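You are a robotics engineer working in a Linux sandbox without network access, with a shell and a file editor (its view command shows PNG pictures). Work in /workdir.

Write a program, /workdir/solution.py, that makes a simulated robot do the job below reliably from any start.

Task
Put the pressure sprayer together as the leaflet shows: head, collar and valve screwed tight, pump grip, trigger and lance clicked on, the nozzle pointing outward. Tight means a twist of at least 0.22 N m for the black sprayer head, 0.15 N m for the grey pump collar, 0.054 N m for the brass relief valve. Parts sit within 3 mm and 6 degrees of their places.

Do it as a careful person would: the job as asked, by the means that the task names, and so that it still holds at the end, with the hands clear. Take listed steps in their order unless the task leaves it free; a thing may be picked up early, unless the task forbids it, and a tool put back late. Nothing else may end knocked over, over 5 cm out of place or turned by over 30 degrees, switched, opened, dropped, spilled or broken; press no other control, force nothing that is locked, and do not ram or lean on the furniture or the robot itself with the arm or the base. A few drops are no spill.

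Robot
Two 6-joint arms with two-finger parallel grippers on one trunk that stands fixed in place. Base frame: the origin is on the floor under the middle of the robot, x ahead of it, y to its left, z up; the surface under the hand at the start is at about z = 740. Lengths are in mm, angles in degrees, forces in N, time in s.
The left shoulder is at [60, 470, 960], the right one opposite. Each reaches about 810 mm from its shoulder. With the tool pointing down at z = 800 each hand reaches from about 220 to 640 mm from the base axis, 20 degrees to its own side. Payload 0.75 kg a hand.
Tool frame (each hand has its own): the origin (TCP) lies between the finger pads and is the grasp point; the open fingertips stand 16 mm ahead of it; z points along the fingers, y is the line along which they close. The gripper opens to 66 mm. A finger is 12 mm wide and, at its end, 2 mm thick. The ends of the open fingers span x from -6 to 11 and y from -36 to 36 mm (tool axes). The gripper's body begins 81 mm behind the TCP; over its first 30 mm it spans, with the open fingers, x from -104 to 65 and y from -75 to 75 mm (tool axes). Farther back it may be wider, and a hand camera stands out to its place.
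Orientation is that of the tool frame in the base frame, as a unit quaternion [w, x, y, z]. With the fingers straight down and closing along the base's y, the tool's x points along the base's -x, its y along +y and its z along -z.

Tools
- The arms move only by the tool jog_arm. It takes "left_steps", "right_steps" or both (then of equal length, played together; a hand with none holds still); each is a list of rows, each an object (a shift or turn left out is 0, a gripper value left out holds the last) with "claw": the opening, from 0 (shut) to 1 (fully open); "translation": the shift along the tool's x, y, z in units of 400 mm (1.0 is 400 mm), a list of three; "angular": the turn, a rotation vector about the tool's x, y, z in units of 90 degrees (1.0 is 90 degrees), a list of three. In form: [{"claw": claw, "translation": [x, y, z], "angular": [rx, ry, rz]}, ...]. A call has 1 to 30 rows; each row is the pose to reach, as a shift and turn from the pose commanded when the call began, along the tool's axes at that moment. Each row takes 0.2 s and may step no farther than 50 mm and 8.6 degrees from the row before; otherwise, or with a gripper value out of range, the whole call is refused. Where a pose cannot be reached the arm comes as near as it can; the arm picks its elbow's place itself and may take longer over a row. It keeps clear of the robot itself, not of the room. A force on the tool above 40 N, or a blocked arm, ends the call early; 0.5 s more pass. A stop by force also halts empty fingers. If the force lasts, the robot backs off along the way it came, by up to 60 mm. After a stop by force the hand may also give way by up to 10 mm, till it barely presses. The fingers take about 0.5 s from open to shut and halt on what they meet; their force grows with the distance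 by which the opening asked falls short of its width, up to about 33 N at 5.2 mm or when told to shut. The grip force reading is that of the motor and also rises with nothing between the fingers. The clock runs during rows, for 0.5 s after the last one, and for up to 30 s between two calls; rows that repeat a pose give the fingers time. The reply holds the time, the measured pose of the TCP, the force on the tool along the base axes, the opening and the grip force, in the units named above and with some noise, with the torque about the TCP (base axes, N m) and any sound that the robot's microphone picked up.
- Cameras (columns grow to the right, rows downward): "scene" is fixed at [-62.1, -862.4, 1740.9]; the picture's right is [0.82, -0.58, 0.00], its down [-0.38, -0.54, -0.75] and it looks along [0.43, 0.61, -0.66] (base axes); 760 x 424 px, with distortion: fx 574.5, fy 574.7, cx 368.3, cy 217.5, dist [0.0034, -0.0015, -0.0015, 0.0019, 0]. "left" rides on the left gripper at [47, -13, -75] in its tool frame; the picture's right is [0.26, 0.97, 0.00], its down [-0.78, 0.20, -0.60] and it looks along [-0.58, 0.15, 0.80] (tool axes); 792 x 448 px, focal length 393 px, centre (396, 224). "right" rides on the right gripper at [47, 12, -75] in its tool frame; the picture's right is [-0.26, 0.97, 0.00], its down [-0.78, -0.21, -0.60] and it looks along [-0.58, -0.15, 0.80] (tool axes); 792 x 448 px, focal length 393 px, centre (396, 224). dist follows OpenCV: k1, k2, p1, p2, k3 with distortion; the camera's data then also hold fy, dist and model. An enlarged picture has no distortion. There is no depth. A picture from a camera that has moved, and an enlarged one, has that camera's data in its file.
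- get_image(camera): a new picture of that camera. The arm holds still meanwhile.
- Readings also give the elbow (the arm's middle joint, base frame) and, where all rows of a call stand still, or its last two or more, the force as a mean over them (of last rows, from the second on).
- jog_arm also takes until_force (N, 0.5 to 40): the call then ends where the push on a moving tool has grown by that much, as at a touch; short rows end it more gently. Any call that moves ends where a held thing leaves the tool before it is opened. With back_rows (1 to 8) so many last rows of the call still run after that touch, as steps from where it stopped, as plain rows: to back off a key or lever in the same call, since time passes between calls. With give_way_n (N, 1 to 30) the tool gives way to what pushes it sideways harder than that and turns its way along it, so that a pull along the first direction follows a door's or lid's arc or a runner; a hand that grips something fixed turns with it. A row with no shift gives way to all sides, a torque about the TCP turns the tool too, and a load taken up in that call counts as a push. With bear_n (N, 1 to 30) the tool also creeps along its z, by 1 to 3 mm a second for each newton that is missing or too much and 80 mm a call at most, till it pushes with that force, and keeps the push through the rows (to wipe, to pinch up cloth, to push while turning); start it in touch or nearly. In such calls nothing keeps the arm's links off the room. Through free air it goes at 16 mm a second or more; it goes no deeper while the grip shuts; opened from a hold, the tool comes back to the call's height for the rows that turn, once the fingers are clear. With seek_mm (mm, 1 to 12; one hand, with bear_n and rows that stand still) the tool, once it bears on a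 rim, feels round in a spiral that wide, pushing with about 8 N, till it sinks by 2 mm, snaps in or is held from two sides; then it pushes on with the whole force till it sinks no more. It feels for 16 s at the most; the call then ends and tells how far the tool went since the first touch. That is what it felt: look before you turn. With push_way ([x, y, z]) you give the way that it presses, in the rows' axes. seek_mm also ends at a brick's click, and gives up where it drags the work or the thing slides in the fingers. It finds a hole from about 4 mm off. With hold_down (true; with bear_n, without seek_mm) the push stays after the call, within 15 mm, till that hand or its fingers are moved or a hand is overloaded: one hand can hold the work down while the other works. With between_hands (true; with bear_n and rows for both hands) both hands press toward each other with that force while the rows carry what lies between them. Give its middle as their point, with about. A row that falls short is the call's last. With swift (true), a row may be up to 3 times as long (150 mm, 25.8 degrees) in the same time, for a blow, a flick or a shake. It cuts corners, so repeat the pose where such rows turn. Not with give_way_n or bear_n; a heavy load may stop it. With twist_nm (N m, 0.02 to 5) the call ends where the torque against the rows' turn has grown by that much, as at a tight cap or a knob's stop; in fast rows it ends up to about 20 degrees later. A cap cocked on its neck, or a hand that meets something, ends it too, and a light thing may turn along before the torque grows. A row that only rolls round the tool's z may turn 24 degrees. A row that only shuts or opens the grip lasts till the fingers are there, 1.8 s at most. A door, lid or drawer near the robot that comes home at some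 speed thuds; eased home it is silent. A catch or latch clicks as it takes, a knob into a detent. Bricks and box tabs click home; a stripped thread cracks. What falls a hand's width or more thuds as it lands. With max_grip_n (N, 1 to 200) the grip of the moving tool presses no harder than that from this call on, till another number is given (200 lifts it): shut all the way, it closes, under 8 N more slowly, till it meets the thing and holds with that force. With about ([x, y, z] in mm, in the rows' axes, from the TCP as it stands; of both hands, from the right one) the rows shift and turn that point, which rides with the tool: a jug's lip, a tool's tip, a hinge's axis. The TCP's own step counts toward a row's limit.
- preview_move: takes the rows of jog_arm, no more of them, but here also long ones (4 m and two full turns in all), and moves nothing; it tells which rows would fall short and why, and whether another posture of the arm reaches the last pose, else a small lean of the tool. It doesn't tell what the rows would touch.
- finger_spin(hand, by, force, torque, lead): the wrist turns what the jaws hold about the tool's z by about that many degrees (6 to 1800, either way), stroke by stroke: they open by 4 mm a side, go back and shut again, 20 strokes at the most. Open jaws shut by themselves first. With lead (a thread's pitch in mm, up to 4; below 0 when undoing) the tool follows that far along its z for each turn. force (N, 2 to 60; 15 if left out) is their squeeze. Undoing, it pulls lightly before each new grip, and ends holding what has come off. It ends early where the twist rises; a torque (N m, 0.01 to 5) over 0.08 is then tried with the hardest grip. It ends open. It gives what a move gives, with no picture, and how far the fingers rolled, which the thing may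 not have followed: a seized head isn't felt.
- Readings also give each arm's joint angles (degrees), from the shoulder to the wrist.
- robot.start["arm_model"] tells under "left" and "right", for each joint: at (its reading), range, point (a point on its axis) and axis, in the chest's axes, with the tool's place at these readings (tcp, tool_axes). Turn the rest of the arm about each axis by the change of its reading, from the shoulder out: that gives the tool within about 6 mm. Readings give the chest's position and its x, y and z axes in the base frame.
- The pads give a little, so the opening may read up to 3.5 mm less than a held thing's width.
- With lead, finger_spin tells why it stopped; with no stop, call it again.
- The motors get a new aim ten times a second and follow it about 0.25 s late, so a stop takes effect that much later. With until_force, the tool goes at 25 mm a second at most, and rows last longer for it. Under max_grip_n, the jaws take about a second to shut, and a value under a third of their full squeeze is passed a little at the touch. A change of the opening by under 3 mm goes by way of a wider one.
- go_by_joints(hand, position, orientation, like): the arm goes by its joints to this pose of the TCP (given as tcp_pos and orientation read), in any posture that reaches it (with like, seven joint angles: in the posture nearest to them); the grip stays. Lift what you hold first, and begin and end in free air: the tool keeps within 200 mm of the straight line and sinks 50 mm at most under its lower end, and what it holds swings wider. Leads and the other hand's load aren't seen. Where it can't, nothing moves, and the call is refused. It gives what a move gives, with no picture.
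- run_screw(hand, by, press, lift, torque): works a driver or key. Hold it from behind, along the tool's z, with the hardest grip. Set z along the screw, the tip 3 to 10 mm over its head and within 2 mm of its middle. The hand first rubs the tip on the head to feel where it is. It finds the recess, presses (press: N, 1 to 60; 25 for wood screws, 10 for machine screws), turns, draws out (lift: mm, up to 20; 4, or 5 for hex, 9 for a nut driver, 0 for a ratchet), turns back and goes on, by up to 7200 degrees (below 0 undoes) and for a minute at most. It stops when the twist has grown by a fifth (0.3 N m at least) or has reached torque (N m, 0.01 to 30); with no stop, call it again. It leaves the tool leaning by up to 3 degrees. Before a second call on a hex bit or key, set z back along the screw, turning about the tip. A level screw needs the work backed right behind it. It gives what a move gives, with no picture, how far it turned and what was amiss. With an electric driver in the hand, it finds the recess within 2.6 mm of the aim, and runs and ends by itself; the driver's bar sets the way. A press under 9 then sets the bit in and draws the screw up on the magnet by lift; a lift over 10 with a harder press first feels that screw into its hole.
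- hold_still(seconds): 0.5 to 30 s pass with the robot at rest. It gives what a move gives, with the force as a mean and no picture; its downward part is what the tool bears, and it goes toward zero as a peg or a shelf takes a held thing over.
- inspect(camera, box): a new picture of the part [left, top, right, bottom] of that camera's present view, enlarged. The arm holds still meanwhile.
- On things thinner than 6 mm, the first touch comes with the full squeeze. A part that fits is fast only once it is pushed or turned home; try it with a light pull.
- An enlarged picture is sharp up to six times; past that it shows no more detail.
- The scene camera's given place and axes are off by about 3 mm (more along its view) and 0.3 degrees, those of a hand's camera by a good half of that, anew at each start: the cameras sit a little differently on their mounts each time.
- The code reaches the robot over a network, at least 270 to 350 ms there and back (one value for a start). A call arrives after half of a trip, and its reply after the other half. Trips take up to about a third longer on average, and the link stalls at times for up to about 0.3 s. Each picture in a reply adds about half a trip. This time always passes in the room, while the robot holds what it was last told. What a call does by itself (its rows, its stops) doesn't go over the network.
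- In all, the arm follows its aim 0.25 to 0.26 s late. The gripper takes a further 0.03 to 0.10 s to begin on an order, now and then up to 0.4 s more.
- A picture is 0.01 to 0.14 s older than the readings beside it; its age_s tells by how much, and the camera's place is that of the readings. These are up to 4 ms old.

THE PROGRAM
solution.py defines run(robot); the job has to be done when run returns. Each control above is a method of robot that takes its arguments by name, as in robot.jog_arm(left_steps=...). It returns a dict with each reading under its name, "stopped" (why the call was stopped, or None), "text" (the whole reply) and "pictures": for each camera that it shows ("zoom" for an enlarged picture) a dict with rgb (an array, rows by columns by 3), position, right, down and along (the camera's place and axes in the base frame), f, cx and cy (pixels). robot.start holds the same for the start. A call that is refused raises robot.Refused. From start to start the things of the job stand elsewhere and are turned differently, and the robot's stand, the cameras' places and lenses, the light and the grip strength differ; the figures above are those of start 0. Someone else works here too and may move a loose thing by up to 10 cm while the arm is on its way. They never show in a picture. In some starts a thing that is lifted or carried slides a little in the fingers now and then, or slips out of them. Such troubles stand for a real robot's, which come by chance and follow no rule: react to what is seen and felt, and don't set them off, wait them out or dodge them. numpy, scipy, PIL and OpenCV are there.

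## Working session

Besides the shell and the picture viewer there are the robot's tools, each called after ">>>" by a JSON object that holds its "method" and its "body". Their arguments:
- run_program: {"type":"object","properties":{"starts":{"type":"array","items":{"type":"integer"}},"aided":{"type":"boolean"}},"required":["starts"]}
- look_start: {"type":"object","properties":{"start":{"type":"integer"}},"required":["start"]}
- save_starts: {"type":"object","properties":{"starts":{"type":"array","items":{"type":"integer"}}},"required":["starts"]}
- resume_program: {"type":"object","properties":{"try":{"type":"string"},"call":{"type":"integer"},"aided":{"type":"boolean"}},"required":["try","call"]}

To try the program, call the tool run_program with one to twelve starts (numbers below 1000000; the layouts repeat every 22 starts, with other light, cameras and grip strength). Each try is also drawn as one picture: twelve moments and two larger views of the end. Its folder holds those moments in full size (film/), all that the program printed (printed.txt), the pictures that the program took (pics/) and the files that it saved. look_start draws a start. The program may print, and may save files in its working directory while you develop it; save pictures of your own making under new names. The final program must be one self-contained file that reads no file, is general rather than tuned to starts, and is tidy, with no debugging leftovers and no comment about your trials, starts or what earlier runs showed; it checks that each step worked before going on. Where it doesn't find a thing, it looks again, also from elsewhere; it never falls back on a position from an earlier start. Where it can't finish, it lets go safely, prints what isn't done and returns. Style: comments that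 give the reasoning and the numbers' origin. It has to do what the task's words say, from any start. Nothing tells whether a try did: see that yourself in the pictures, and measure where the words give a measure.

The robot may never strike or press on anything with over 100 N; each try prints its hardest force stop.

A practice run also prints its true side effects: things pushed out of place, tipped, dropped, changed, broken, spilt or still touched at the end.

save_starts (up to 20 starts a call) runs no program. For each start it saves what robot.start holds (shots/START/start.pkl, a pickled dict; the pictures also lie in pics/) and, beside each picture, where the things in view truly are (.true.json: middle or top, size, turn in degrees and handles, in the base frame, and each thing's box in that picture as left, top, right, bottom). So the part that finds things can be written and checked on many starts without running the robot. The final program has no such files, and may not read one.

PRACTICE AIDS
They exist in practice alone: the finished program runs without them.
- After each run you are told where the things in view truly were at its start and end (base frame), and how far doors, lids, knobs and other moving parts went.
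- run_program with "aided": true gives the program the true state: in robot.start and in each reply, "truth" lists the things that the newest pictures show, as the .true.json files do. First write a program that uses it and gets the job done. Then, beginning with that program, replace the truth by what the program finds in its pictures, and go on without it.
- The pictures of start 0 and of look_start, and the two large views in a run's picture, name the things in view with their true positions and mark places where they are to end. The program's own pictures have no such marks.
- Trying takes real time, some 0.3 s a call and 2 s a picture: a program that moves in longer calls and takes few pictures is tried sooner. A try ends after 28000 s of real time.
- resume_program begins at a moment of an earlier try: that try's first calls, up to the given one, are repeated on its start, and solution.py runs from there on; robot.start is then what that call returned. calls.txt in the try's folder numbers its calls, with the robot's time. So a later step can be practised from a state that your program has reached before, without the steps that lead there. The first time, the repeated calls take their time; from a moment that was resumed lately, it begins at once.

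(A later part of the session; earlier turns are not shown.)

View /workdir/v/m.png

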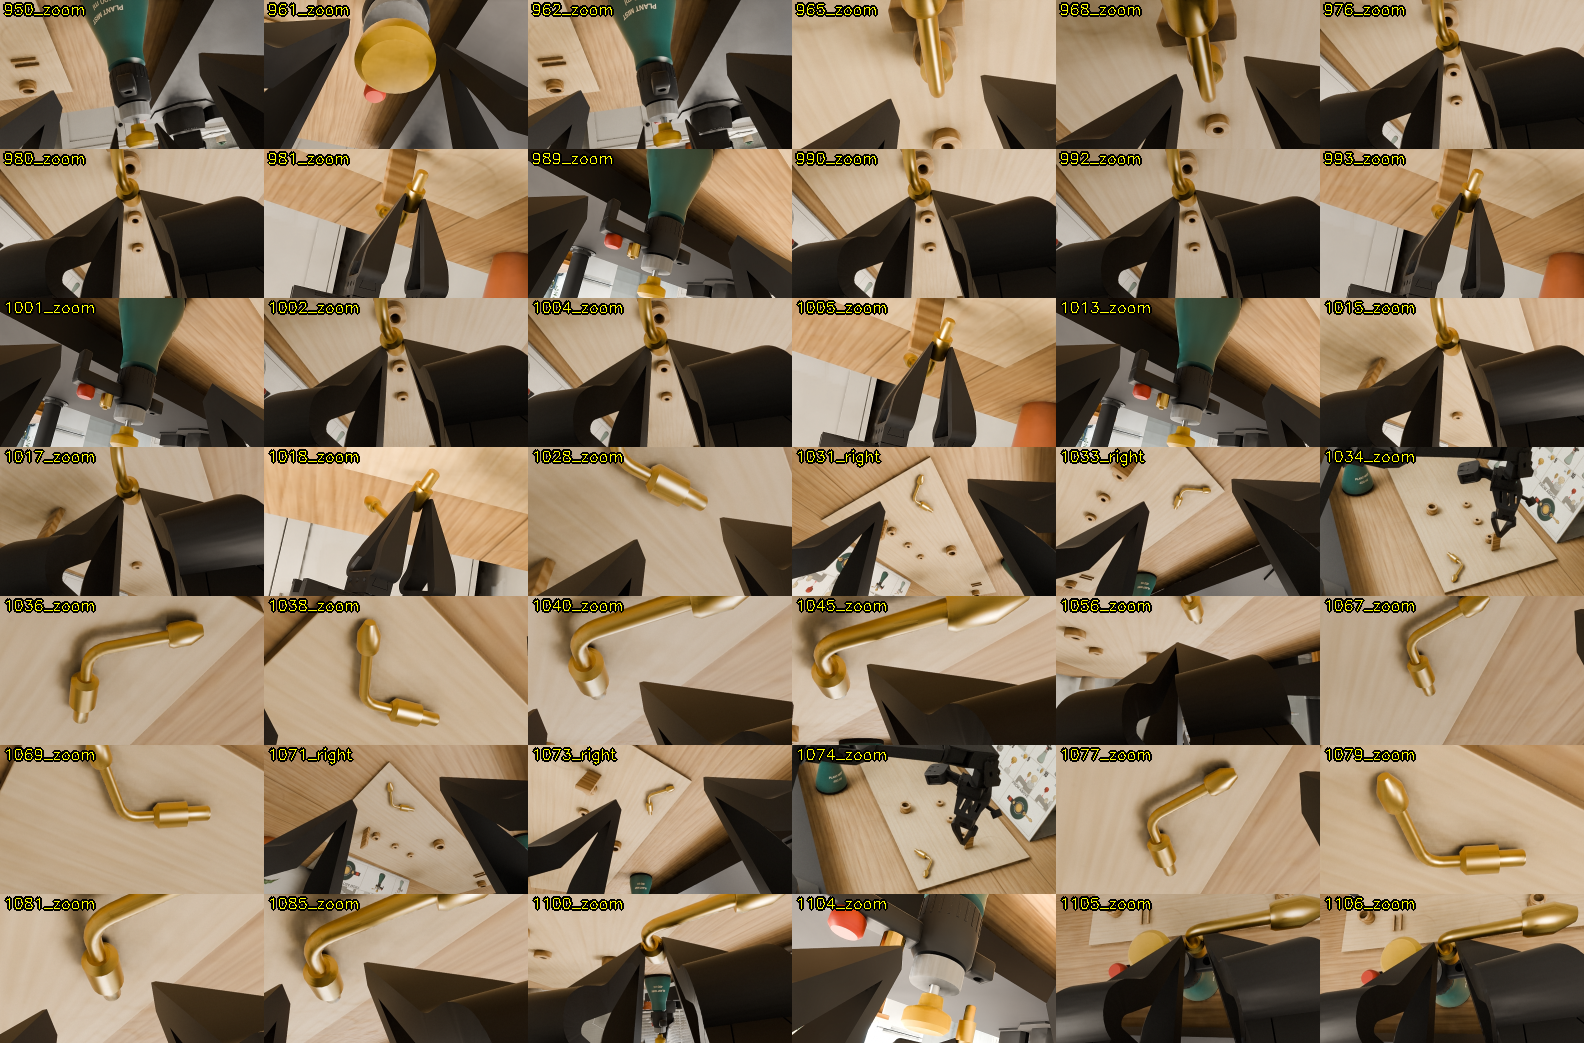

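```bash
cd /workdir && sed -n 900,923p runs/057_start260/calls.txt; grep -n "lance" src/25_parts.py src/65_grasps.py; sed -n 1,150p src/65_grasps.py; for s in 261 264 273; do ls runs/057_start$s/pics | grep png | sort -n | tail -24 | tr '\n' ' '; echo; done
```

```text
900 1583.9 s jog_arm
901 1587.6 s jog_arm
902 1589.4 s jog_arm
903 1589.8 s inspect
904 1590.3 s inspect
905 1593.0 s jog_arm
906 1598.0 s jog_arm
907 1598.3 s inspect
908 1600.3 s jog_arm
909 1601.6 s jog_arm
910 1601.9 s inspect
911 1603.8 s jog_arm
912 1605.1 s jog_arm
913 1606.3 s jog_arm
914 1607.5 s jog_arm
915 1608.9 s jog_arm
916 1610.5 s jog_arm
917 1612.5 s jog_arm
918 1612.9 s inspect
919 1622.8 s jog_arm
920 1623.8 s jog_arm
921 1624.2 s inspect
922 1624.7 s inspect
923 1633.0 s hold_still
src/25_parts.py:62:NOZZLE = pose(turn_y(np.radians(76)), (40, 0, 65.7))    # on the lance, with z along its tube
src/25_parts.py:67:    stands at the part's foot with z along its axis, x towards the lance's side."""
src/25_parts.py:95:        Thing("lance", colour="yellow", turned=False, shape=Union(
src/25_parts.py:102:HOLDERS = {"seal": shift(-90, 230, 8), "rod": shift(-90, -130, 0), "lance": shift(20, -300, 2) @ spin(-90)}
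src/25_parts.py:112:        Thing("lance cup", Union(cup(20, -300, 12, 16, 5.5), block((9, 31), (-338.5, -329.5), (0, 62)))),
src/65_grasps.py:41:    "lance": (70, [Hold(27, 15.6, 8), Hold(30, 15.6, 9, cost=0.7)]),
src/65_grasps.py:48:    "lance": [Hold(-17, 6.2, 12, cost=2, limb=NOZZLE)],
src/65_grasps.py:93:    The search is finer where the choice is small: for the lance, or if a coarse one finds nothing.
src/65_grasps.py:96:    return (part.name != "lance" and search_grasps(pilot, part, goals, any_yaw, coarse, 15)
# --------------------------------------------------------------------------------------
# Choosing the hand and the grasp
# --------------------------------------------------------------------------------------

PAD_X = 4.0     # the middle of the pads near the fingertips, along the tool's x


class Hold:
    """A place to take a part: `height` up its axis and `aside` of it, where it is `width` thick.

    `depth` is the pads' spot along the tool's z; `cost` ranks the hold among the part's others.
    `limb` is the frame whose z is that axis, where it isn't the part's own.
    """

    def __init__(self, height, width, depth, cost=0.0, aside=0.0, squeeze=200, limb=np.eye(4)):
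        self.height, self.width, self.depth, self.cost = height, width, depth, cost
        self.aside, self.squeeze, self.limb = aside, squeeze, limb
        self.opening = min(FULL_OPENING, width + 18)

    def grasp(self, azimuth, pitch, roll):
        """The tool's pose in the part's frame. At pitch 90 it comes along the axis, from the top."""
        pads = pose(tool_axes(azimuth, pitch, roll), UP * self.height)
        return self.limb @ pads @ shift(-PAD_X, self.aside, -self.depth)


# For each part the best pitch and the holds. Long parts go in from high up, where the arm
# reaches only with a flatter hand. Deep holds come first, as they outlast a slide. The seal is
# taken lightly by its wall, so that it stays round.
HOLDS = {
    "flask": (60, [Hold(144, 42.4, 10), Hold(117, 53.8, 6, cost=0.6)]),
    "strainer": (70, [Hold(86.5, 42, 4), Hold(86.5, 42, 10, cost=1)]),
    "seal": (90, [Hold(2.1, 4, depth, cost, aside, squeeze=12) for aside in (19.2, -19.2)
                  for depth, cost in ((13.5, 0), (15.5, 2))]),
    "head": (75, [Hold(34, 52, 7), Hold(41, 52, 8, cost=0.5), Hold(60.5, 33, 9, cost=2), Hold(62.5, 33, 9, cost=2.3)]),
    "barrel": (60, [Hold(116.5, 32.2, 4), Hold(116.5, 32.2, 10, cost=1)]),
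    "rod": (60, [Hold(133, 8, 7), Hold(133, 8, 13.5, cost=1.5)]),
    "collar": (75, [Hold(9, 42.2, 10), Hold(11.5, 42.2, 10, cost=0.7)]),
    "grip": (75, [Hold(20.5, 38, 6), Hold(21, 38, 12, cost=1)]),
    "valve": (65, [Hold(16, 15.8, 10), Hold(18, 15.8, 13, cost=1)]),
    "trigger": (75, [Hold(17.2, 20.6, 11), Hold(17.2, 20.6, 13, cost=1)]),
    "lance": (70, [Hold(27, 15.6, 8), Hold(30, 15.6, 9, cost=0.7)]),
}
# These serve only to shift a fallen part whose proper holds lie against something.
SPARE_HOLDS = {
    "strainer": [Hold(50, 33.6, 6, cost=2), Hold(15, 33.6, 6, cost=3)],
    "barrel": [Hold(60, 25.2, 8, cost=2), Hold(20, 25.2, 8, cost=3)],
    "rod": [Hold(75, 8, 12, cost=2), Hold(35, 8, 11, cost=2)],
    "lance": [Hold(-17, 6.2, 12, cost=2, limb=NOZZLE)],
}


def far_side(grasp):
    """In a ring's frame, the level direction from the pads that hold its wall to the opposite wall."""
    return -unit(carry(grasp, (PAD_X, 0, 13)) * [1, 1, 0])


def arriving(part, grasp):
    """The tool's pose in the frame of the part's place. The seal arrives with its far side dipped."""
    return pose(turn(np.cross(UP, far_side(grasp)) * np.radians(12))) @ grasp if part.name == "seal" else grasp


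def strain(arm, tool):
    """How awkward a pose is for the arm: near a limit, the stretched elbow or the straight wrist."""
    joints = arm.joints_for(tool, 1.5)
    if joints is None:
        return np.inf
    _, shoulder, elbow, forearm, wrist, roll = np.degrees(joints)
    return (max(0, shoulder - 66) / 3 + max(0, 42 - elbow) / 15 + 0.4 * (forearm / 90) ** 2
            + max(0, 35 - wrist) / 15 + max(0, wrist - 110) / 10 + (roll / 170) ** 4)


def fits_hand(part, hold, grasp):
    """Whether the hand, on its way in and while it shuts, touches the part with the pads alone."""
    skin = carry(inverse(grasp), part.skin)
    for width, back in ((hold.width + 1, 0), (hold.opening, 0), (hold.opening, 15), (hold.opening, 35)):
        if Union(PALM, hand_shape(width)[0]).distance(skin + back * UP).min() < (3 if width == hold.opening else -0.5):
            return False
    # Fingers that brush a wider section squeeze the part away; they may be 2.5 mm off.
    wider = skin[abs(skin[:, 1]) > hold.width / 2 + 1.5]
    return hand_shape(hold.width + 1, hold.opening)[0].distance(wider).min(initial=9) > 2.5 or part.name == "seal"


class Plan:
    """Which arm takes a part by which hold and grasp, and how the part arrives turned about its axis."""

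    def __init__(self, cost, arm, hold, grasp, yaw):
        self.cost, self.arm, self.hold, self.grasp, self.yaw = cost, arm, hold, grasp, yaw


def plan_grasps(pilot, part, goals, any_yaw=True):
    """The ways to take the part where it is and bring it to each goal, the best first.

    The search is finer where the choice is small: for the lance, or if a coarse one finds nothing.
    """
    coarse = (90, 80, 70, 60, 50, 45, 40, 35, 30, 20, 10, 0)
    return (part.name != "lance" and search_grasps(pilot, part, goals, any_yaw, coarse, 15)
            or search_grasps(pilot, part, goals, any_yaw, range(90, -1, -5), 5))


def search_grasps(pilot, part, goals, any_yaw, pitches, step, spare=()):
    options = []
    best_pitch, holds = HOLDS[part.name]
    for arm, hold, pitch, roll in itertools.product(pilot.rig.arms.values(), [*holds, *spare], pitches, (0, 180)):
        # A standing part is reached farthest straight from the shoulder, a lying one best from above.
        axes = (part.pose @ hold.limb)[:3, :3]
        way = UP if abs(axes[2, 2]) < 0.8 else arm.shoulder - part.centre
        azimuths = np.arange(0, 360, step) + heading(way @ axes)
        grasps = [hold.grasp(azimuth, pitch, roll) for azimuth in azimuths]
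        picks = [strain(arm, part.pose @ grasp) if (part.pose @ grasp)[2, 2] < -0.25 else np.inf for grasp in grasps]
        if min(picks) == np.inf:
            continue
        arrivals = [arriving(part, grasp) for grasp in grasps]
        places = [max(strain(arm, goal @ grasp) for goal in goals) if any_yaw or pick < np.inf else np.inf
                  for grasp, pick in zip(arrivals, picks)]
        # The hand's own camera sees the part's foot only within these angles from the tool's axis,
        # and next to nothing of the rod if it looks along it.
        foot = inverse(grasps[0])[:3, 3] - arm.mount[:3, 3]
        blind = (int(not 10 < np.degrees(np.arctan2(-foot[0], foot[2])) < 60)
                 + 3 * (part.name == "rod" and norm((grasps[0] @ arm.mount)[:2, 3]) < 25))
        for i, pick in enumerate(picks):
            for j in range(len(grasps)) if any_yaw else [i]:
                cost = 0.5 * pick + places[j] + hold.cost + abs(pitch - best_pitch) / 40 + roll / 400 + 0.6 * blind
                if cost < np.inf:
                    options.append((cost, arm, hold, grasps[i], arrivals[j], azimuths[j] - azimuths[i]))
    gauge, rooms = functools.cache(lambda arm, widths: pilot.gauge(arm, widths, [part], alone=True)), {}

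    def room(arm, hold, grasp, picking):
        opening, frame = (hold.opening, part.pose) if picking else (hold.width + 8, goals[-1])
        key = arm, picking, id(grasp)
        if key not in rooms:
            rooms[key] = np.inf if not picking or fits_hand(part, hold, grasp) else -1
            for back in (0, 20, 45):
                joints = arm.joints_for(frame @ grasp @ shift(z=-back)) if rooms[key] > 0 else None
                widths = opening if back else hold.width, opening
                rooms[key] = -1 if joints is None else min(rooms[key], gauge(arm, widths)(joints))
        return rooms[key]

    plans = []
    for cost, arm, hold, taken, given, yaw in sorted(options, key=lambda option: option[0]):
        if len(plans) > 3 and cost > plans[3].cost:
            break
        if room(arm, hold, taken, True) > 0.8 and room(arm, hold, given, False) > 0.5:
            cost += 3 / room(arm, hold, taken, True) + 1 / room(arm, hold, given, False)
            rivals = [plan for plan in plans if plan.grasp is taken and plan.arm is arm]
            if all(cost < rival.cost for rival in rivals):
                plans = [plan for plan in plans if plan not in rivals] + [Plan(cost, arm, hold, taken, yaw)]
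                plans.sort(key=lambda plan: plan.cost)
    return plans[:4]


922_zoom.png 932_zoom.png 933_zoom.png 952_zoom.png 953_zoom.png 959_zoom.png 960_zoom.png 965_zoom.png 966_zoom.png 969_zoom.png 971_zoom.png 977_zoom.png 982_zoom.png 983_zoom.png 984_zoom.png 985_zoom.png 987_zoom.png 988_zoom.png 998_zoom.png 999_zoom.png 1009_zoom.png 1010_zoom.png 1011_zoom.png 1012_zoom.png 
1038_zoom.png 1045_zoom.png 1046_zoom.png 1062_zoom.png 1063_zoom.png 1076_zoom.png 1077_zoom.png 1081_zoom.png 1082_zoom.png 1085_zoom.png 1089_zoom.png 1097_zoom.png 1102_zoom.png 1103_zoom.png 1104_zoom.png 1105_zoom.png 1107_zoom.png 1108_zoom.png 1125_zoom.png 1126_zoom.png 1136_zoom.png 1137_zoom.png 1138_zoom.png 1139_zoom.png 
1002_zoom.png 1003_zoom.png 1012_zoom.png 1013_zoom.png 1030_zoom.png 1032_zoom.png 1056_zoom.png 1057_zoom.png 1061_zoom.png 1063_zoom.png 1074_zoom.png 1080_zoom.png 1081_zoom.png 1082_zoom.png 1083_zoom.png 1085_zoom.png 1086_zoom.png 1088_zoom.png 1100_zoom.png 1101_zoom.png 1109_zoom.png 1110_zoom.png 1111_zoom.png 1112_zoom.png 
```

```bash
cd /workdir && sed -n 93,116p src/25_parts.py; R=runs/057_start; ./py dev/mont.py 3 528 ${R}260/pics/{965,968,976}_zoom.png ${R}261/pics/{969,971,977}_zoom.png ${R}264/pics/{1085,1089,1097}_zoom.png ${R}260/pics/{980,981,1018}_zoom.png
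```

```text
        Thing("trigger", colour="red", shape=Lathe(
            (0, 0), (2.6, 0), (3.6, 1), (3.6, 9), (9.2, 9), (10.3, 11), (10.3, 20), (7.8, 23), (0, 23))),
        Thing("lance", colour="yellow", turned=False, shape=Union(
            Lathe((0, 0), (3.5, 0), (4.5, 1), (4.5, 14), (7.8, 14), (7.8, 33.7), (4.8, 36), (0, 36)),
            nozzle, *[tube(start, end, 3.1) for start, end in zip(bends, bends[1:])])),
    ]


# The three parts that come in holders of the board, in its frame.
HOLDERS = {"seal": shift(-90, 230, 8), "rod": shift(-90, -130, 0), "lance": shift(20, -300, 2) @ spin(-90)}


def make_fixtures():
    """What belongs to the board, in the frame of the middle of its top (x away from the robot)."""
    return [
        Thing("board", block((-160, 160), (-420, 420), (-BOARD_THICKNESS, 0)), turned=False),
        Thing("rails", Union(*[block((-115, -65), (y - 3, y + 3), (0, 8)) for y in (219, 241)])),
        Thing("barrel cup", cup(-60, 330, 19, 23, 13.5)), Thing("rod cup", cup(-90, -130, 17.3, 21, 11.2)),
        Thing("valve cup", cup(20, -140, 11.5, 10, 5)), Thing("trigger cup", cup(20, -220, 11.5, 10, 5)),
        Thing("lance cup", Union(cup(20, -300, 12, 16, 5.5), block((9, 31), (-338.5, -329.5), (0, 62)))),
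        Thing("leaflet", loft((-9, 172, 400, -395, 55), (260, 340, 400, -395, 55))),
    ]
```

View /workdir/v/m.png

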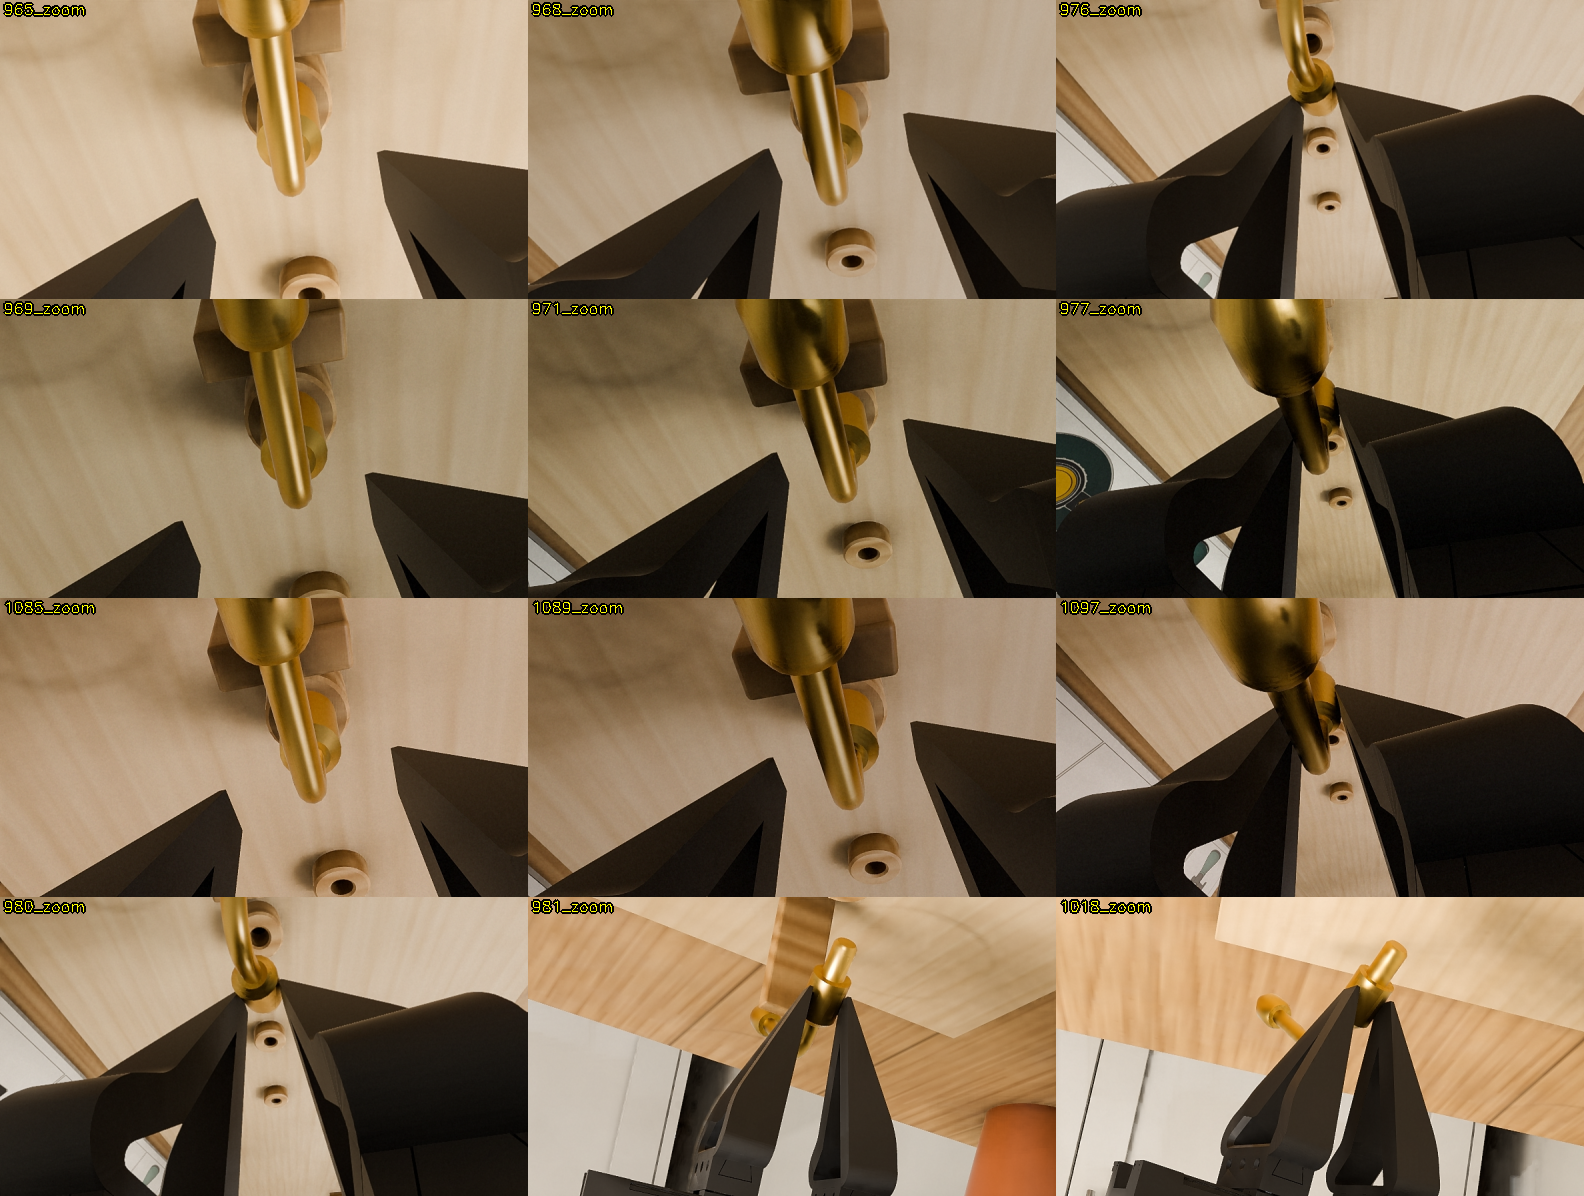

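```bash
cd /workdir && ls -t dev | head -20; ls -t /tmp/*.py | head; cat dev/x_slid.py; sed -n 1,146p src/50_fitting.py; cat runs/057_start260/pics/976_zoom.json; ls runs/057_start260/pics | grep "^97[56]\|^98[01]"
```

```text
core.py
x_slid.py
apart2.py
bump.py
x_fallen.py
apart.py
x_fuzz.py
x_after.py
t_blocked.py
t_level.py
x_drop.py
t_plans.py
prod.py
t_false.py
t_colour.py
x_boss.py
tilt.py
x_ramp2.py
x_ramp.py
ramp.py
/tmp/e1.py
/tmp/a.py
/tmp/e.py
/tmp/c.py
/tmp/r.py
/tmp/b.py
/tmp/x.py
/tmp/e4.py
/tmp/e3.py
/tmp/unused.py
# practice only: goes on after the lance slid in 054/242
def run(robot):
    spy=Spy(robot);now=spy.start;_st['start']='/workdir/shots/242/start.pkl';spy.start=pickle.load(open(_st['start'],'rb'))
    def go(job):
        W=job.world;R=job.rig.arms['right'];job.rig.link.call('hold_still',seconds=.5);R.opening=0
        say('width',R.width,'tool',R.tool)
        pitch=np.degrees(np.arcsin(-R.tool[2,2]));held=R.tool
        for a in job.rig.arms.values():a.go(a.joints-SAG)
        for a in job.rig.arms.values():a.follow([a.joints-np.radians([0,15,0,0,0,0])])
        parts=W.parts;W.parts={};job.eyes.survey();W.parts=parts
        S=job.sprayer;S.head.local=shift(347,-46,876)@spin(-4);S.fitted=[p for p in parts.values() if p.name not in('flask','lance')];S.align()
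        job.proven=True;l=parts['lance'];axes=pose(held[:3,:3]).T@spin(-90)
        l.arm,R.load=R,l;l.local=shift(PAD_X,0,8)@axes@shift(z=-27)
        job.do(l)
    Job.run=go
    try:_run(spy)
    except Exception:say('CRASH',traceback.format_exc())
    say('END cpu %.0f'%time.process_time())
# --------------------------------------------------------------------------------------
# Fitting the things' edges to pictures
# --------------------------------------------------------------------------------------

CAMERA_PLAY = {"left": 0.5, "right": 0.5, "scene": 1.0}     # mm left over after the calibration
CANDIDATES = 5                                              # picture edges kept for each model point


def in_sight(view, points, things):
    """Which points the view shows, hidden neither by these things nor by the robot."""
    eye = view.frame[:3, 3]
    pixels, depth = view.project(points)
    seen = view.shows(pixels, 2) & (depth > 15)
    if not seen.any():
        return seen
    rays = points - eye
    for thing in things:
        if thing.local is not None:
            frame = thing.pose_in(view)
            towards = carry(frame, thing.middle) - eye
            share = np.clip(rays @ towards / (rays ** 2).sum(1), 0, 1)
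            near = seen & (norm(share[:, None] * rays - towards) < thing.radius + 1)
            if near.any():
                seen[near] = ~Placed(thing.shape, frame).hides(points[near], eye)
    if seen.any():
        seen[seen] = ~view.robot.hides(points[seen], eye, margin=0.8)
    return seen


class Sighting:
    """One thing's visible edge points in one view, and the picture's edges within `reach` of each.

    offsets, strengths: how far along its normal (mm) each candidate lies, and how clear it is.
    slopes: how a point moves along its normal with the thing's twist about its middle.
    normals: those normals in the base frame.
    """

    def __init__(self, view, thing, things, reach):
        frame = thing.pose_in(view)
        eye = view.frame[:3, 3]
        grain = max(norm(carry(frame, thing.middle) - eye) / view.focal, reach / 24, 0.1)   # mm a pixel
        self.view, self.thing, self.grain = view, thing, grain
        rows = Placed(thing.shape, frame).edges(eye, max(2.5 * grain, min(thing.radius / 30, 8 * grain), 0.7))
        rows = rows[in_sight(view, rows[:, 0], things)]
        normals = np.cross(unit(rows[:, 0] - eye), rows[:, 1])
        rows, normals = rows[norm(normals) > 0.25], unit(normals[norm(normals) > 0.25])
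        outward = (normals * rows[:, 2]).sum(1)
        self.points, self.normals = rows[:, 0], np.where(outward[:, None] < 0, -normals, normals)
        self.outline = outward != 0
        self.weights = np.where(self.outline, 1.0, 0.6)
        arms, ways = carry(inverse(frame), self.points) - thing.middle, self.normals @ frame[:3, :3]
        self.slopes = np.c_[np.cross(arms, ways), ways]
        self.offsets = self.strengths = np.zeros((0, CANDIDATES))
        if len(rows):
            self.search(max(int(reach / grain) + 2, 5))

    def search(self, count):
        view, grain = self.view, self.grain
        sideways = np.cross(self.normals, unit(self.points - view.frame[:3, 3]))
        steps, lanes = np.arange(-count - 2, count + 3) * grain, np.arange(-2, 3) * grain
        spots = (self.points[:, None, None] + steps[:, None] * self.normals[:, None, None]
                 + lanes[:, None, None] * sideways[:, None, None])
        strip = view.sample(spots, grain)                       # point, lane, step, colour
        tone = np.log(strip + 14)       # contrast counts by ratio, except in the noise of the darkest tones
        line = tone.mean(1)
        across = norm(line[:, 2:] - line[:, :-2])
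        along = norm(tone[:, 3:].mean(1) - tone[:, :2].mean(1))[:, 1:-1] * 2 / 3
        before, here, after = across[:, :-2], across[:, 1:-1], across[:, 2:]
        clear = here ** 2 / (here ** 2 + 0.07 ** 2 + 6 * along[:, 1:-1] ** 2) * (here / (here + 0.1)) ** 0.5
        clear *= (here > before) & (here >= after)
        offsets = steps[2:-2] + grain * np.clip((after - before) / (4 * here - 2 * after - 2 * before + 1e-9), -1, 1)
        best = np.argsort(-clear * np.exp(-(offsets / steps[-1]) ** 2 / 2), axis=1)[:, :CANDIDATES]
        self.offsets, self.strengths = (np.take_along_axis(a, best, 1) for a in (offsets, clear))

    def matches(self):
        """For each point, from 0 to 1: whether a clear edge lies on it."""
        return (self.strengths * np.exp(-self.offsets ** 2 / (2 * max(0.4, self.grain) ** 2))).max(1, initial=0)


class Fit:
    """Moves things until their edges lie on those in the views.

    `doubts` gives for each thing the spread of its twist about its middle, in its own axes.
    The first view's camera is taken as true; the others may shift by their play.
    Afterwards `quality` is each thing's share of matched edge.
    """

    def __init__(self, views, doubts, things):
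        self.views, self.movers = [view for view in views if view is not None], list(doubts)
        self.things = [thing for thing in things if thing not in doubts] + self.movers
        plays = [np.full(3, CAMERA_PLAY[view.camera] if i else 0.01) for i, view in enumerate(self.views)]
        self.spreads = np.concatenate([np.maximum(doubts[thing], 1e-4) for thing in self.movers] + plays)
        self.state, self.random = np.zeros(len(self.spreads)), np.random.default_rng(0)
        self.origins = [thing.local for thing in self.movers], [view.frame for view in self.views]
        reach = max(2.5 * norm(doubts[thing] * np.repeat([thing.radius / 2, 1], 3)) / 1.7 for thing in self.movers)
        reach = min(reach, 16.0) + 1.5
        try:
            while reach > 1.6:
                self.improve(reach, tries=48)
                reach /= 2
            self.improve(1.2, tries=1)
            self.sightings = self.look(1.2)
        finally:
            for view, frame in zip(self.views, self.origins[1]):
                view.frame = frame
        self.quality = {}
        for thing in self.movers:
            own = [s for s in self.sightings if s.thing is thing]
            self.quality[thing] = sum(s.matches() @ s.weights for s in own) / (sum(s.weights.sum() for s in own) + 5)

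    def look(self, reach):
        return [Sighting(view, thing, self.things, reach) for view in self.views for thing in self.movers]

    def improve(self, reach, tries):
        """Robust least squares from several random beginnings at once; the best end is kept."""
        sightings, blocks = self.look(reach), []
        for s in sightings:
            blocks.append(np.zeros((len(s.points), len(self.state))))
            thing, view = 6 * self.movers.index(s.thing), 6 * len(self.movers) + 3 * self.views.index(s.view)
            blocks[-1][:, thing:thing + 6], blocks[-1][:, view:view + 3] = s.slopes, -s.normals
        slopes = np.vstack(blocks)
        offsets = np.vstack([s.offsets for s in sightings]).T[:, None].astype(np.float32)
        strengths = np.vstack([s.strengths * s.weights[:, None] for s in sightings]).T[:, None].astype(np.float32)
        finest = np.concatenate([np.full(len(s.points), max(0.25, 0.7 * s.grain)) for s in sightings])
        prior = self.spreads ** -2.0
        steps = self.random.normal(size=(tries, len(prior))) * self.spreads * 1.3
        steps[0] = 0
        steps /= np.maximum(1, np.sqrt(((steps @ slopes.T) ** 2).sum(1) / (len(slopes) + 1)) * 2.5 / reach)[:, None]
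        for width in np.geomspace(reach / 3, max(reach / 12, 0.25), 8):
            variance = (np.maximum(width, finest) ** 2).astype(np.float32)
            misses = offsets - (steps @ slopes.T).astype(np.float32)
            likely = strengths * np.exp(np.maximum(-misses ** 2 / (2 * variance), -30))
            total = likely.sum(0) + 0.15                # the chance that the true edge isn't seen
            trust = 0.15 / variance / total             # neighbouring points err together
            pull = (trust * (likely * misses).sum(0)) @ slopes - prior * (self.state + steps)
            curvature = (slopes.T * (trust * likely.sum(0))[:, None]) @ slopes + np.diag(prior)
            steps = steps + 1.3 * np.linalg.solve(curvature, pull[..., None])[..., 0]
        merit = 0.15 * np.log(likely.max(0, initial=0) + 0.15).sum(1) - (self.state + steps) ** 2 @ prior / 2
        self.state = self.state + steps[merit.argmax()]
        twists, shifts = np.split(self.state, [6 * len(self.movers)])
        for thing, origin, twist in zip(self.movers, self.origins[0], twists.reshape(-1, 6)):
            thing.local = origin @ shift(*thing.middle) @ twist_pose(twist) @ shift(*-thing.middle)
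        for view, origin, offset in zip(self.views, self.origins[1], shifts.reshape(-1, 3)):
            view.frame = shift(*offset) @ origin


{"position": [568.8, -376.6, 895.4], "right": [-0.9961, 0.0881, 0.0068], "down": [0.0706, 0.7467, 0.6613], "along": [0.0531, 0.6592, -0.75], "f": 392.7, "cx": 396.0, "cy": 224.0, "age_s": 0.031}976_zoom.json
976_zoom.png
980_zoom.json
980_zoom.png
981_zoom.json
981_zoom.png
```

```bash
cd /workdir && sed -n 1,125p src/40_camera.py; cat $(ls -t dev/t_*.py | head -1)
```

```text
# --------------------------------------------------------------------------------------
# Cameras and their calibration
# --------------------------------------------------------------------------------------

def camera_frame(picture):
    axes = np.c_[picture["right"], picture["down"], picture["along"]]
    return pose(Rotation.from_matrix(axes).as_matrix(), picture["position"])


class View:
    """A picture without distortion, the true pose of its camera and where the hands were."""

    def __init__(self, rig, camera, picture):
        self.camera, self.rgb = camera, np.ascontiguousarray(picture["rgb"], np.uint8)
        self.focal, self.centre = picture["f"], np.array([picture["cx"], picture["cy"]]) - 0.5
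        if "dist" in picture:
            lens, ideal = (np.array([[self.focal, 0, self.centre[0]], [0, fy, self.centre[1]], [0, 0, 1]])
                           for fy in (picture["fy"], self.focal))
            self.rgb = cv2.undistort(self.rgb, lens, np.array(picture["dist"], float), None, ideal)
        self.given = camera_frame(picture)
        self.joints = {side: arm.picture_joints(picture) if side == camera else arm.joints
                       for side, arm in rig.arms.items()}
        self.widths = {side: arm.width for side, arm in rig.arms.items()}
        self.place(rig)

    def place(self, rig):
        self.frame = rig.camera_pose(self, rig.errors_of(self.camera))
        self.tools = {side: arm.tool_at(self.joints[side]) for side, arm in rig.arms.items()}
        self.robot = Union(*[(arm.fingers if side == self.camera else arm.body)(self.joints[side], self.widths[side])
                             for side, arm in rig.arms.items()])

    def project(self, points):
        """Pixels and depths of points in the base frame."""
        local = (np.asarray(points, float) - self.frame[:3, 3]) @ self.frame[:3, :3]
        depth = np.maximum(local[..., 2], 1e-3)
        return local[..., :2] / depth[..., None] * self.focal + self.centre, depth

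    def rays(self, pixels):
        flat = (np.atleast_2d(pixels) - self.centre) / self.focal
        return unit(np.c_[flat, np.ones(len(flat))]) @ self.frame[:3, :3].T

    def shows(self, pixels, border=0):
        size = np.array(self.rgb.shape[1::-1]) - 1
        return np.all((pixels >= border) & (pixels <= size - border), axis=-1)

    def sample(self, points, grain):
        """The colours at these points, smoothed to about `grain` mm."""
        pixels, depth = self.project(points)
        pixels = np.clip(pixels, 0, np.array(self.rgb.shape[1::-1]) - 1).reshape(len(points), -1, 2)
        blur = 0.6 * max(1.0, grain * self.focal / np.median(depth))
        low = np.maximum(pixels.min(axis=(0, 1)) - 3 * blur - 1, 0).astype(int)
        high = (pixels.max(axis=(0, 1)) + 3 * blur + 2).astype(int)
        patch = cv2.GaussianBlur(self.rgb[low[1]:high[1], low[0]:high[0]].astype(np.float32), (0, 0), blur)
        return cv2.remap(patch, (pixels - low).astype(np.float32), None, cv2.INTER_LINEAR).reshape(points.shape)


class Rig:
    """Both arms and the three cameras, in one common frame."""

    def __init__(self, robot):
        self.link = Link(robot)
        self.arms = {side: Arm(self.link, side) for side in SIDES}
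        self.scene_errors = np.zeros(6)
        self.first = {name: View(self, name, picture) for name, picture in robot.start["pictures"].items()}

    def other(self, arm):
        return self.arms["left" if arm.side == "right" else "right"]

    def errors_of(self, camera):
        return self.scene_errors if camera == "scene" else self.arms[camera].errors

    def camera_pose(self, view, errors):
        if view.camera == "scene":
            return view.given @ twist_pose(errors)
        return self.arms[view.camera].camera_at(view.joints[view.camera], errors)

    def look(self, camera):
        return View(self, camera, self.link.call("get_image", camera=camera)["pictures"][camera])

    def zoom(self, camera, points, margin=10.0):
        """An enlarged picture of the points with `margin` mm round them; None if out of sight."""
        whole = self.first[camera]
        if camera != "scene":
            whole.joints[camera] = self.arms[camera].joints
        whole.place(self)
        pixels, depth = whole.project(np.atleast_2d(points))
        inside = whole.shows(pixels)
        if not inside.any():
            return None
        pixels, pad = pixels[inside], (margin * whole.focal / depth[inside])[:, None]
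        low, high = (pixels - pad).min(0), (pixels + pad).max(0)
        size = np.array(whole.rgb.shape[1::-1])
        half = size / 2 * np.clip(((high - low) / size).max(), 1 / 6, 1)    # sharp up to six times
        middle = np.clip((low + high) / 2, half, size - half)
        box = [int(round(edge)) for edge in np.r_[middle - half, middle + half]]
        return View(self, camera, self.link.call("inspect", camera=camera, box=box)["pictures"]["zoom"])


def find_features(view):
    """SIFT points on wood grain and print. The robot is dark and moves, so dark areas are left out."""
    grey = cv2.cvtColor(view.rgb, cv2.COLOR_RGB2GRAY)
    dark = (grey < 0.5 * np.percentile(grey, 75)).astype(np.uint8)
    dark = cv2.dilate(cv2.erode(dark, np.ones((13, 13))), np.ones((29, 29)))
    points, traits = cv2.SIFT_create(1500, contrastThreshold=0.008, edgeThreshold=15).detectAndCompute(grey, 1 - dark)
    if len(points) < 2:
        return np.zeros((2, 2)), np.zeros((2, 128), np.float32)
    # OpenCV's SIFT reports its points a quarter of a pixel too far right and down.
    return np.array([p.pt for p in points]) - 0.25, np.sqrt(traits / traits.sum(1, keepdims=True))


def track_features(views):
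    """Lists of (view index, pixel), one for each spot that several views show."""
    features = [find_features(view) for view in views]
    leader = {}

    def root(key):
        while leader.setdefault(key, key) != key:
            key = leader[key]
        return key

    for i, j in itertools.combinations(range(len(views)), 2):
        if views[i].camera == views[j].camera == "scene":
            continue
        likeness = features[i][1] @ features[j][1].T
        rows, best = np.arange(len(likeness)), likeness.argmax(1)
import sys;sys.argv=['x','b'+sys.argv[1]]+sys.argv[1:]
src=open('/workdir/dev/fake.py').read();exec(src[:src.index("if __name__")])
rng=np.random.default_rng(int(sys.argv[2]))
for name in sys.argv[4:]:
  res=[]
  for k in range(int(sys.argv[3])):
    n=int(rng.integers(22));job=make(n);W=job.world;sp=job.sprayer;names=list(W.parts);p=W.parts[name]
    sp.flask.local=shift(W.board.local[0,3]-260,rng.uniform(-80,60),740)
    for m in names[1:names.index(name)]:W.parts[m].local=sp.place(W.parts[m],STEPS[m].seat)@spin(rng.uniform(0,360));sp.add(W.parts[m])
    rests=[r for r in p.rests(10) if abs(r[2,2])<.9] or p.rests(10)
    ob=[sp.flask,W.fixtures['rod cup'],sp.flask,W.fixtures['rails']][k%4]
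    while True:
        r=rests[rng.integers(len(rests))];a=rng.uniform(-2,2);u=np.array([np.cos(a),np.sin(a),0])
        for d in np.arange(200,0,-1.):
            c=ob.centre*[1,1,0]+d*u;L=shift(*c)@r;S=carry(L,p.skin);L=shift(z=(W.ground(S)-S[:,2]).max())@L;S=carry(L,p.skin)
            if Placed(ob.shape,ob.pose).distance(S).min()<2:break
        if d>2 and min(Placed(t.shape,t.pose).distance(S).min() for t in W.small_things([p]))>0:break
    p.local=L
    d='%s %s t%.0f h%.0f'%(ob.name,p.centre[:2].round(),angle_between(p.pose[:3,2],UP),heading(p.pose[:3,2]));say('CASE',name,n,d);t0=time.process_time();n0=_st['t']
    try:job.keep_in_reach(p);job.bring(p);res.append('ok(%.0f)'%(time.process_time()-t0))
    except Trouble as e:res.append('\n   FAIL %d %s %s (%.0f)\n'%(n,d,e,time.process_time()-t0))
  builtins.print(name,*res,flush=True)
```

>>> {"method": "save_starts", "body": {"starts": [260]}}

```text
shots/260: start.pkl, pics/000_scene.true.json, pics/000_right.true.json, pics/000_left.true.json
```

```bash
cd /workdir && cat dev/core.py | head -5; sed -n 1,60p dev/replay.py | cut -c1-220; ls runs/057_start260/pics | grep png | sort -n | head -40 | tr '\n' ' '
```

```text
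"""Puts the pressure sprayer together, in the leaflet's order.

The parts fit with under a millimetre of play, but the arms are soft and their readings are
several degrees off. So the program goes by what it sees:

import pickle,cv2,numpy as np,glob,sys
from core import *
from mont import mont,plot
np.set_printoptions(suppress=True,precision=2,linewidth=190)
def load(run):
    L=[];f=open(run+'/log.pkl','rb')
    while True:
        try:L.append(pickle.load(f))
        except Exception:return L
def withpics(run,r):
    r=dict(r);r['pictures']={c:dict(p,rgb=cv2.imread(picfile(run,p['file']))[:,:,::-1]) for c,p in r['pictures'].items()};return r
class Fake:
    def __init__(s,start):s.start=start
def views_of(run,L,rig,lo=1,hi=9999):
    V={}
    for n,k,r in L[1:]:
        if 'left_tcp_pos' in r:rig.link.readings=r
        for c,p in r['pictures'].items():
            i=int(p['file'].split('_')[0])
            if lo<=i<=hi:V[i]=View(rig,k['camera'],withpics(run,r)['pictures'][c])
    return V
def open_run(run):
    L=load(run);rig=Rig(Fake(withpics(run,L[0][2])))
    try:
        e=pickle.load(open(run+'/cal.pkl','rb'))
        for c in e:rig.errors_of(c)[:]=e[c]
    except FileNotFoundError:pass
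    return L,rig

_files={}
def picfile(run,f):
    i=int(f.split('_')[0]) if isinstance(f,str) else f
    if i==0:return run+'/pics/'+f
    if run not in _files:_files[run]=sorted(glob.glob(run+'/pics/*.png'),key=lambda x:int(x.split('/')[-1].split('_')[0]));_files[run]=_files[run][len(pickle.load(open(run+'/log.pkl','rb'))[2]['pictures']):]
    return _files[run][i-1]
def rectify(v,O,ex,ey,xr,yr,s,step=5,gamma=1):
    xs=np.arange(xr[0],xr[1],1/s);ys=np.arange(yr[1],yr[0],-1/s)
    P=np.asarray(O)+xs[None,:,None]*ex+ys[:,None,None]*ey;u=v.project(P)[0].astype(np.float32)
    im=cv2.remap(v.rgb[:,:,::-1],u[...,0],u[...,1],cv2.INTER_CUBIC);im=(255*(im/255)**gamma).astype(np.uint8);g=im.copy()
    for x in np.arange(np.ceil(xr[0]/step)*step,xr[1],step):cv2.line(g,(int(round((x-xr[0])*s)),0),(int(round((x-xr[0])*s)),9999),(255,0,0) if x%(2*step)==0 else (255,255,0))
    for y in np.arange(np.ceil(yr[0]/step)*step,yr[1],step):cv2.line(g,(0,int(round((yr[1]-y)*s))),(9999,int(round((yr[1]-y)*s))),(255,0,0) if y%(2*step)==0 else (255,255,0))
    im=cv2.addWeighted(im,.72,g,.28,0)
    for x in np.arange(np.ceil(xr[0]/step/2)*step*2,xr[1],step*2):cv2.putText(im,'%d'%x,(int((x-xr[0])*s)-6,10),0,.35,(255,0,0))
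    for y in np.arange(np.ceil(yr[0]/step/2)*step*2,yr[1],step*2):cv2.putText(im,'%d'%y,(0,int((yr[1]-y)*s)+4),0,.35,(255,0,0))
    return im
def hcat(ims):
    h=max(i.shape[0] for i in ims);return np.hstack([np.pad(i,((0,h-i.shape[0]),(0,2),(0,0))) for i in ims])
def vcat(ims):
    w=max(i.shape[1] for i in ims);return np.vstack([np.pad(i,((0,2),(0,w-i.shape[1]),(0,0))) for i in ims])
def draw(view,things,occ=None,size=400,focus=None,margin=1.15,gamma=.8,flip=True,shiftcam=None,rad=None):
    """crop round the focus with model edges as dots"""
    occ=occ if occ is not None else things;focus=things[0] if focus is None else focus
    c=carry(focus.pose_in(view),focus.middle) if hasattr(focus,'middle') else np.asarray(focus,float);u,d=view.project(c);r=(rad or focus.radius*margin)*view.focal/d;s=size/2/r
    sg=-1 if flip and view.frame[2,1]>0 else 1
    M=np.array([[sg*s,0,size/2-sg*s*u[0]],[0,sg*s,size/2-sg*s*u[1]]]);src=view.rgb[:,:,::-1]
    if s<.7:src=cv2.GaussianBlur(src,(0,0),.4/s)
    im=cv2.warpAffine(np.ascontiguousarray(src),M,(size,size),flags=cv2.INTER_CUBIC);im=(255*(im/255)**gamma).astype(np.uint8)
    for t in things:
        S=Sighting(view,t,occ,1.2)
        for p,m,o in zip(view.project(S.points)[0],S.matches(),S.outline):
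000_left.png 000_right.png 000_scene.png 006_scene.png 007_zoom.png 008_zoom.png 009_zoom.png 011_left.png 014_left.png 016_left.png 019_left.png 021_left.png 024_left.png 026_left.png 029_left.png 031_left.png 034_left.png 037_left.png 040_right.png 043_right.png 046_right.png 048_right.png 051_right.png 053_right.png 056_right.png 058_right.png 061_right.png 063_right.png 066_right.png 070_zoom.png 073_zoom.png 090_zoom.png 092_zoom.png 105_zoom.png 106_zoom.png 110_zoom.png 112_zoom.png 119_zoom.png 124_zoom.png 125_zoom.png 
```

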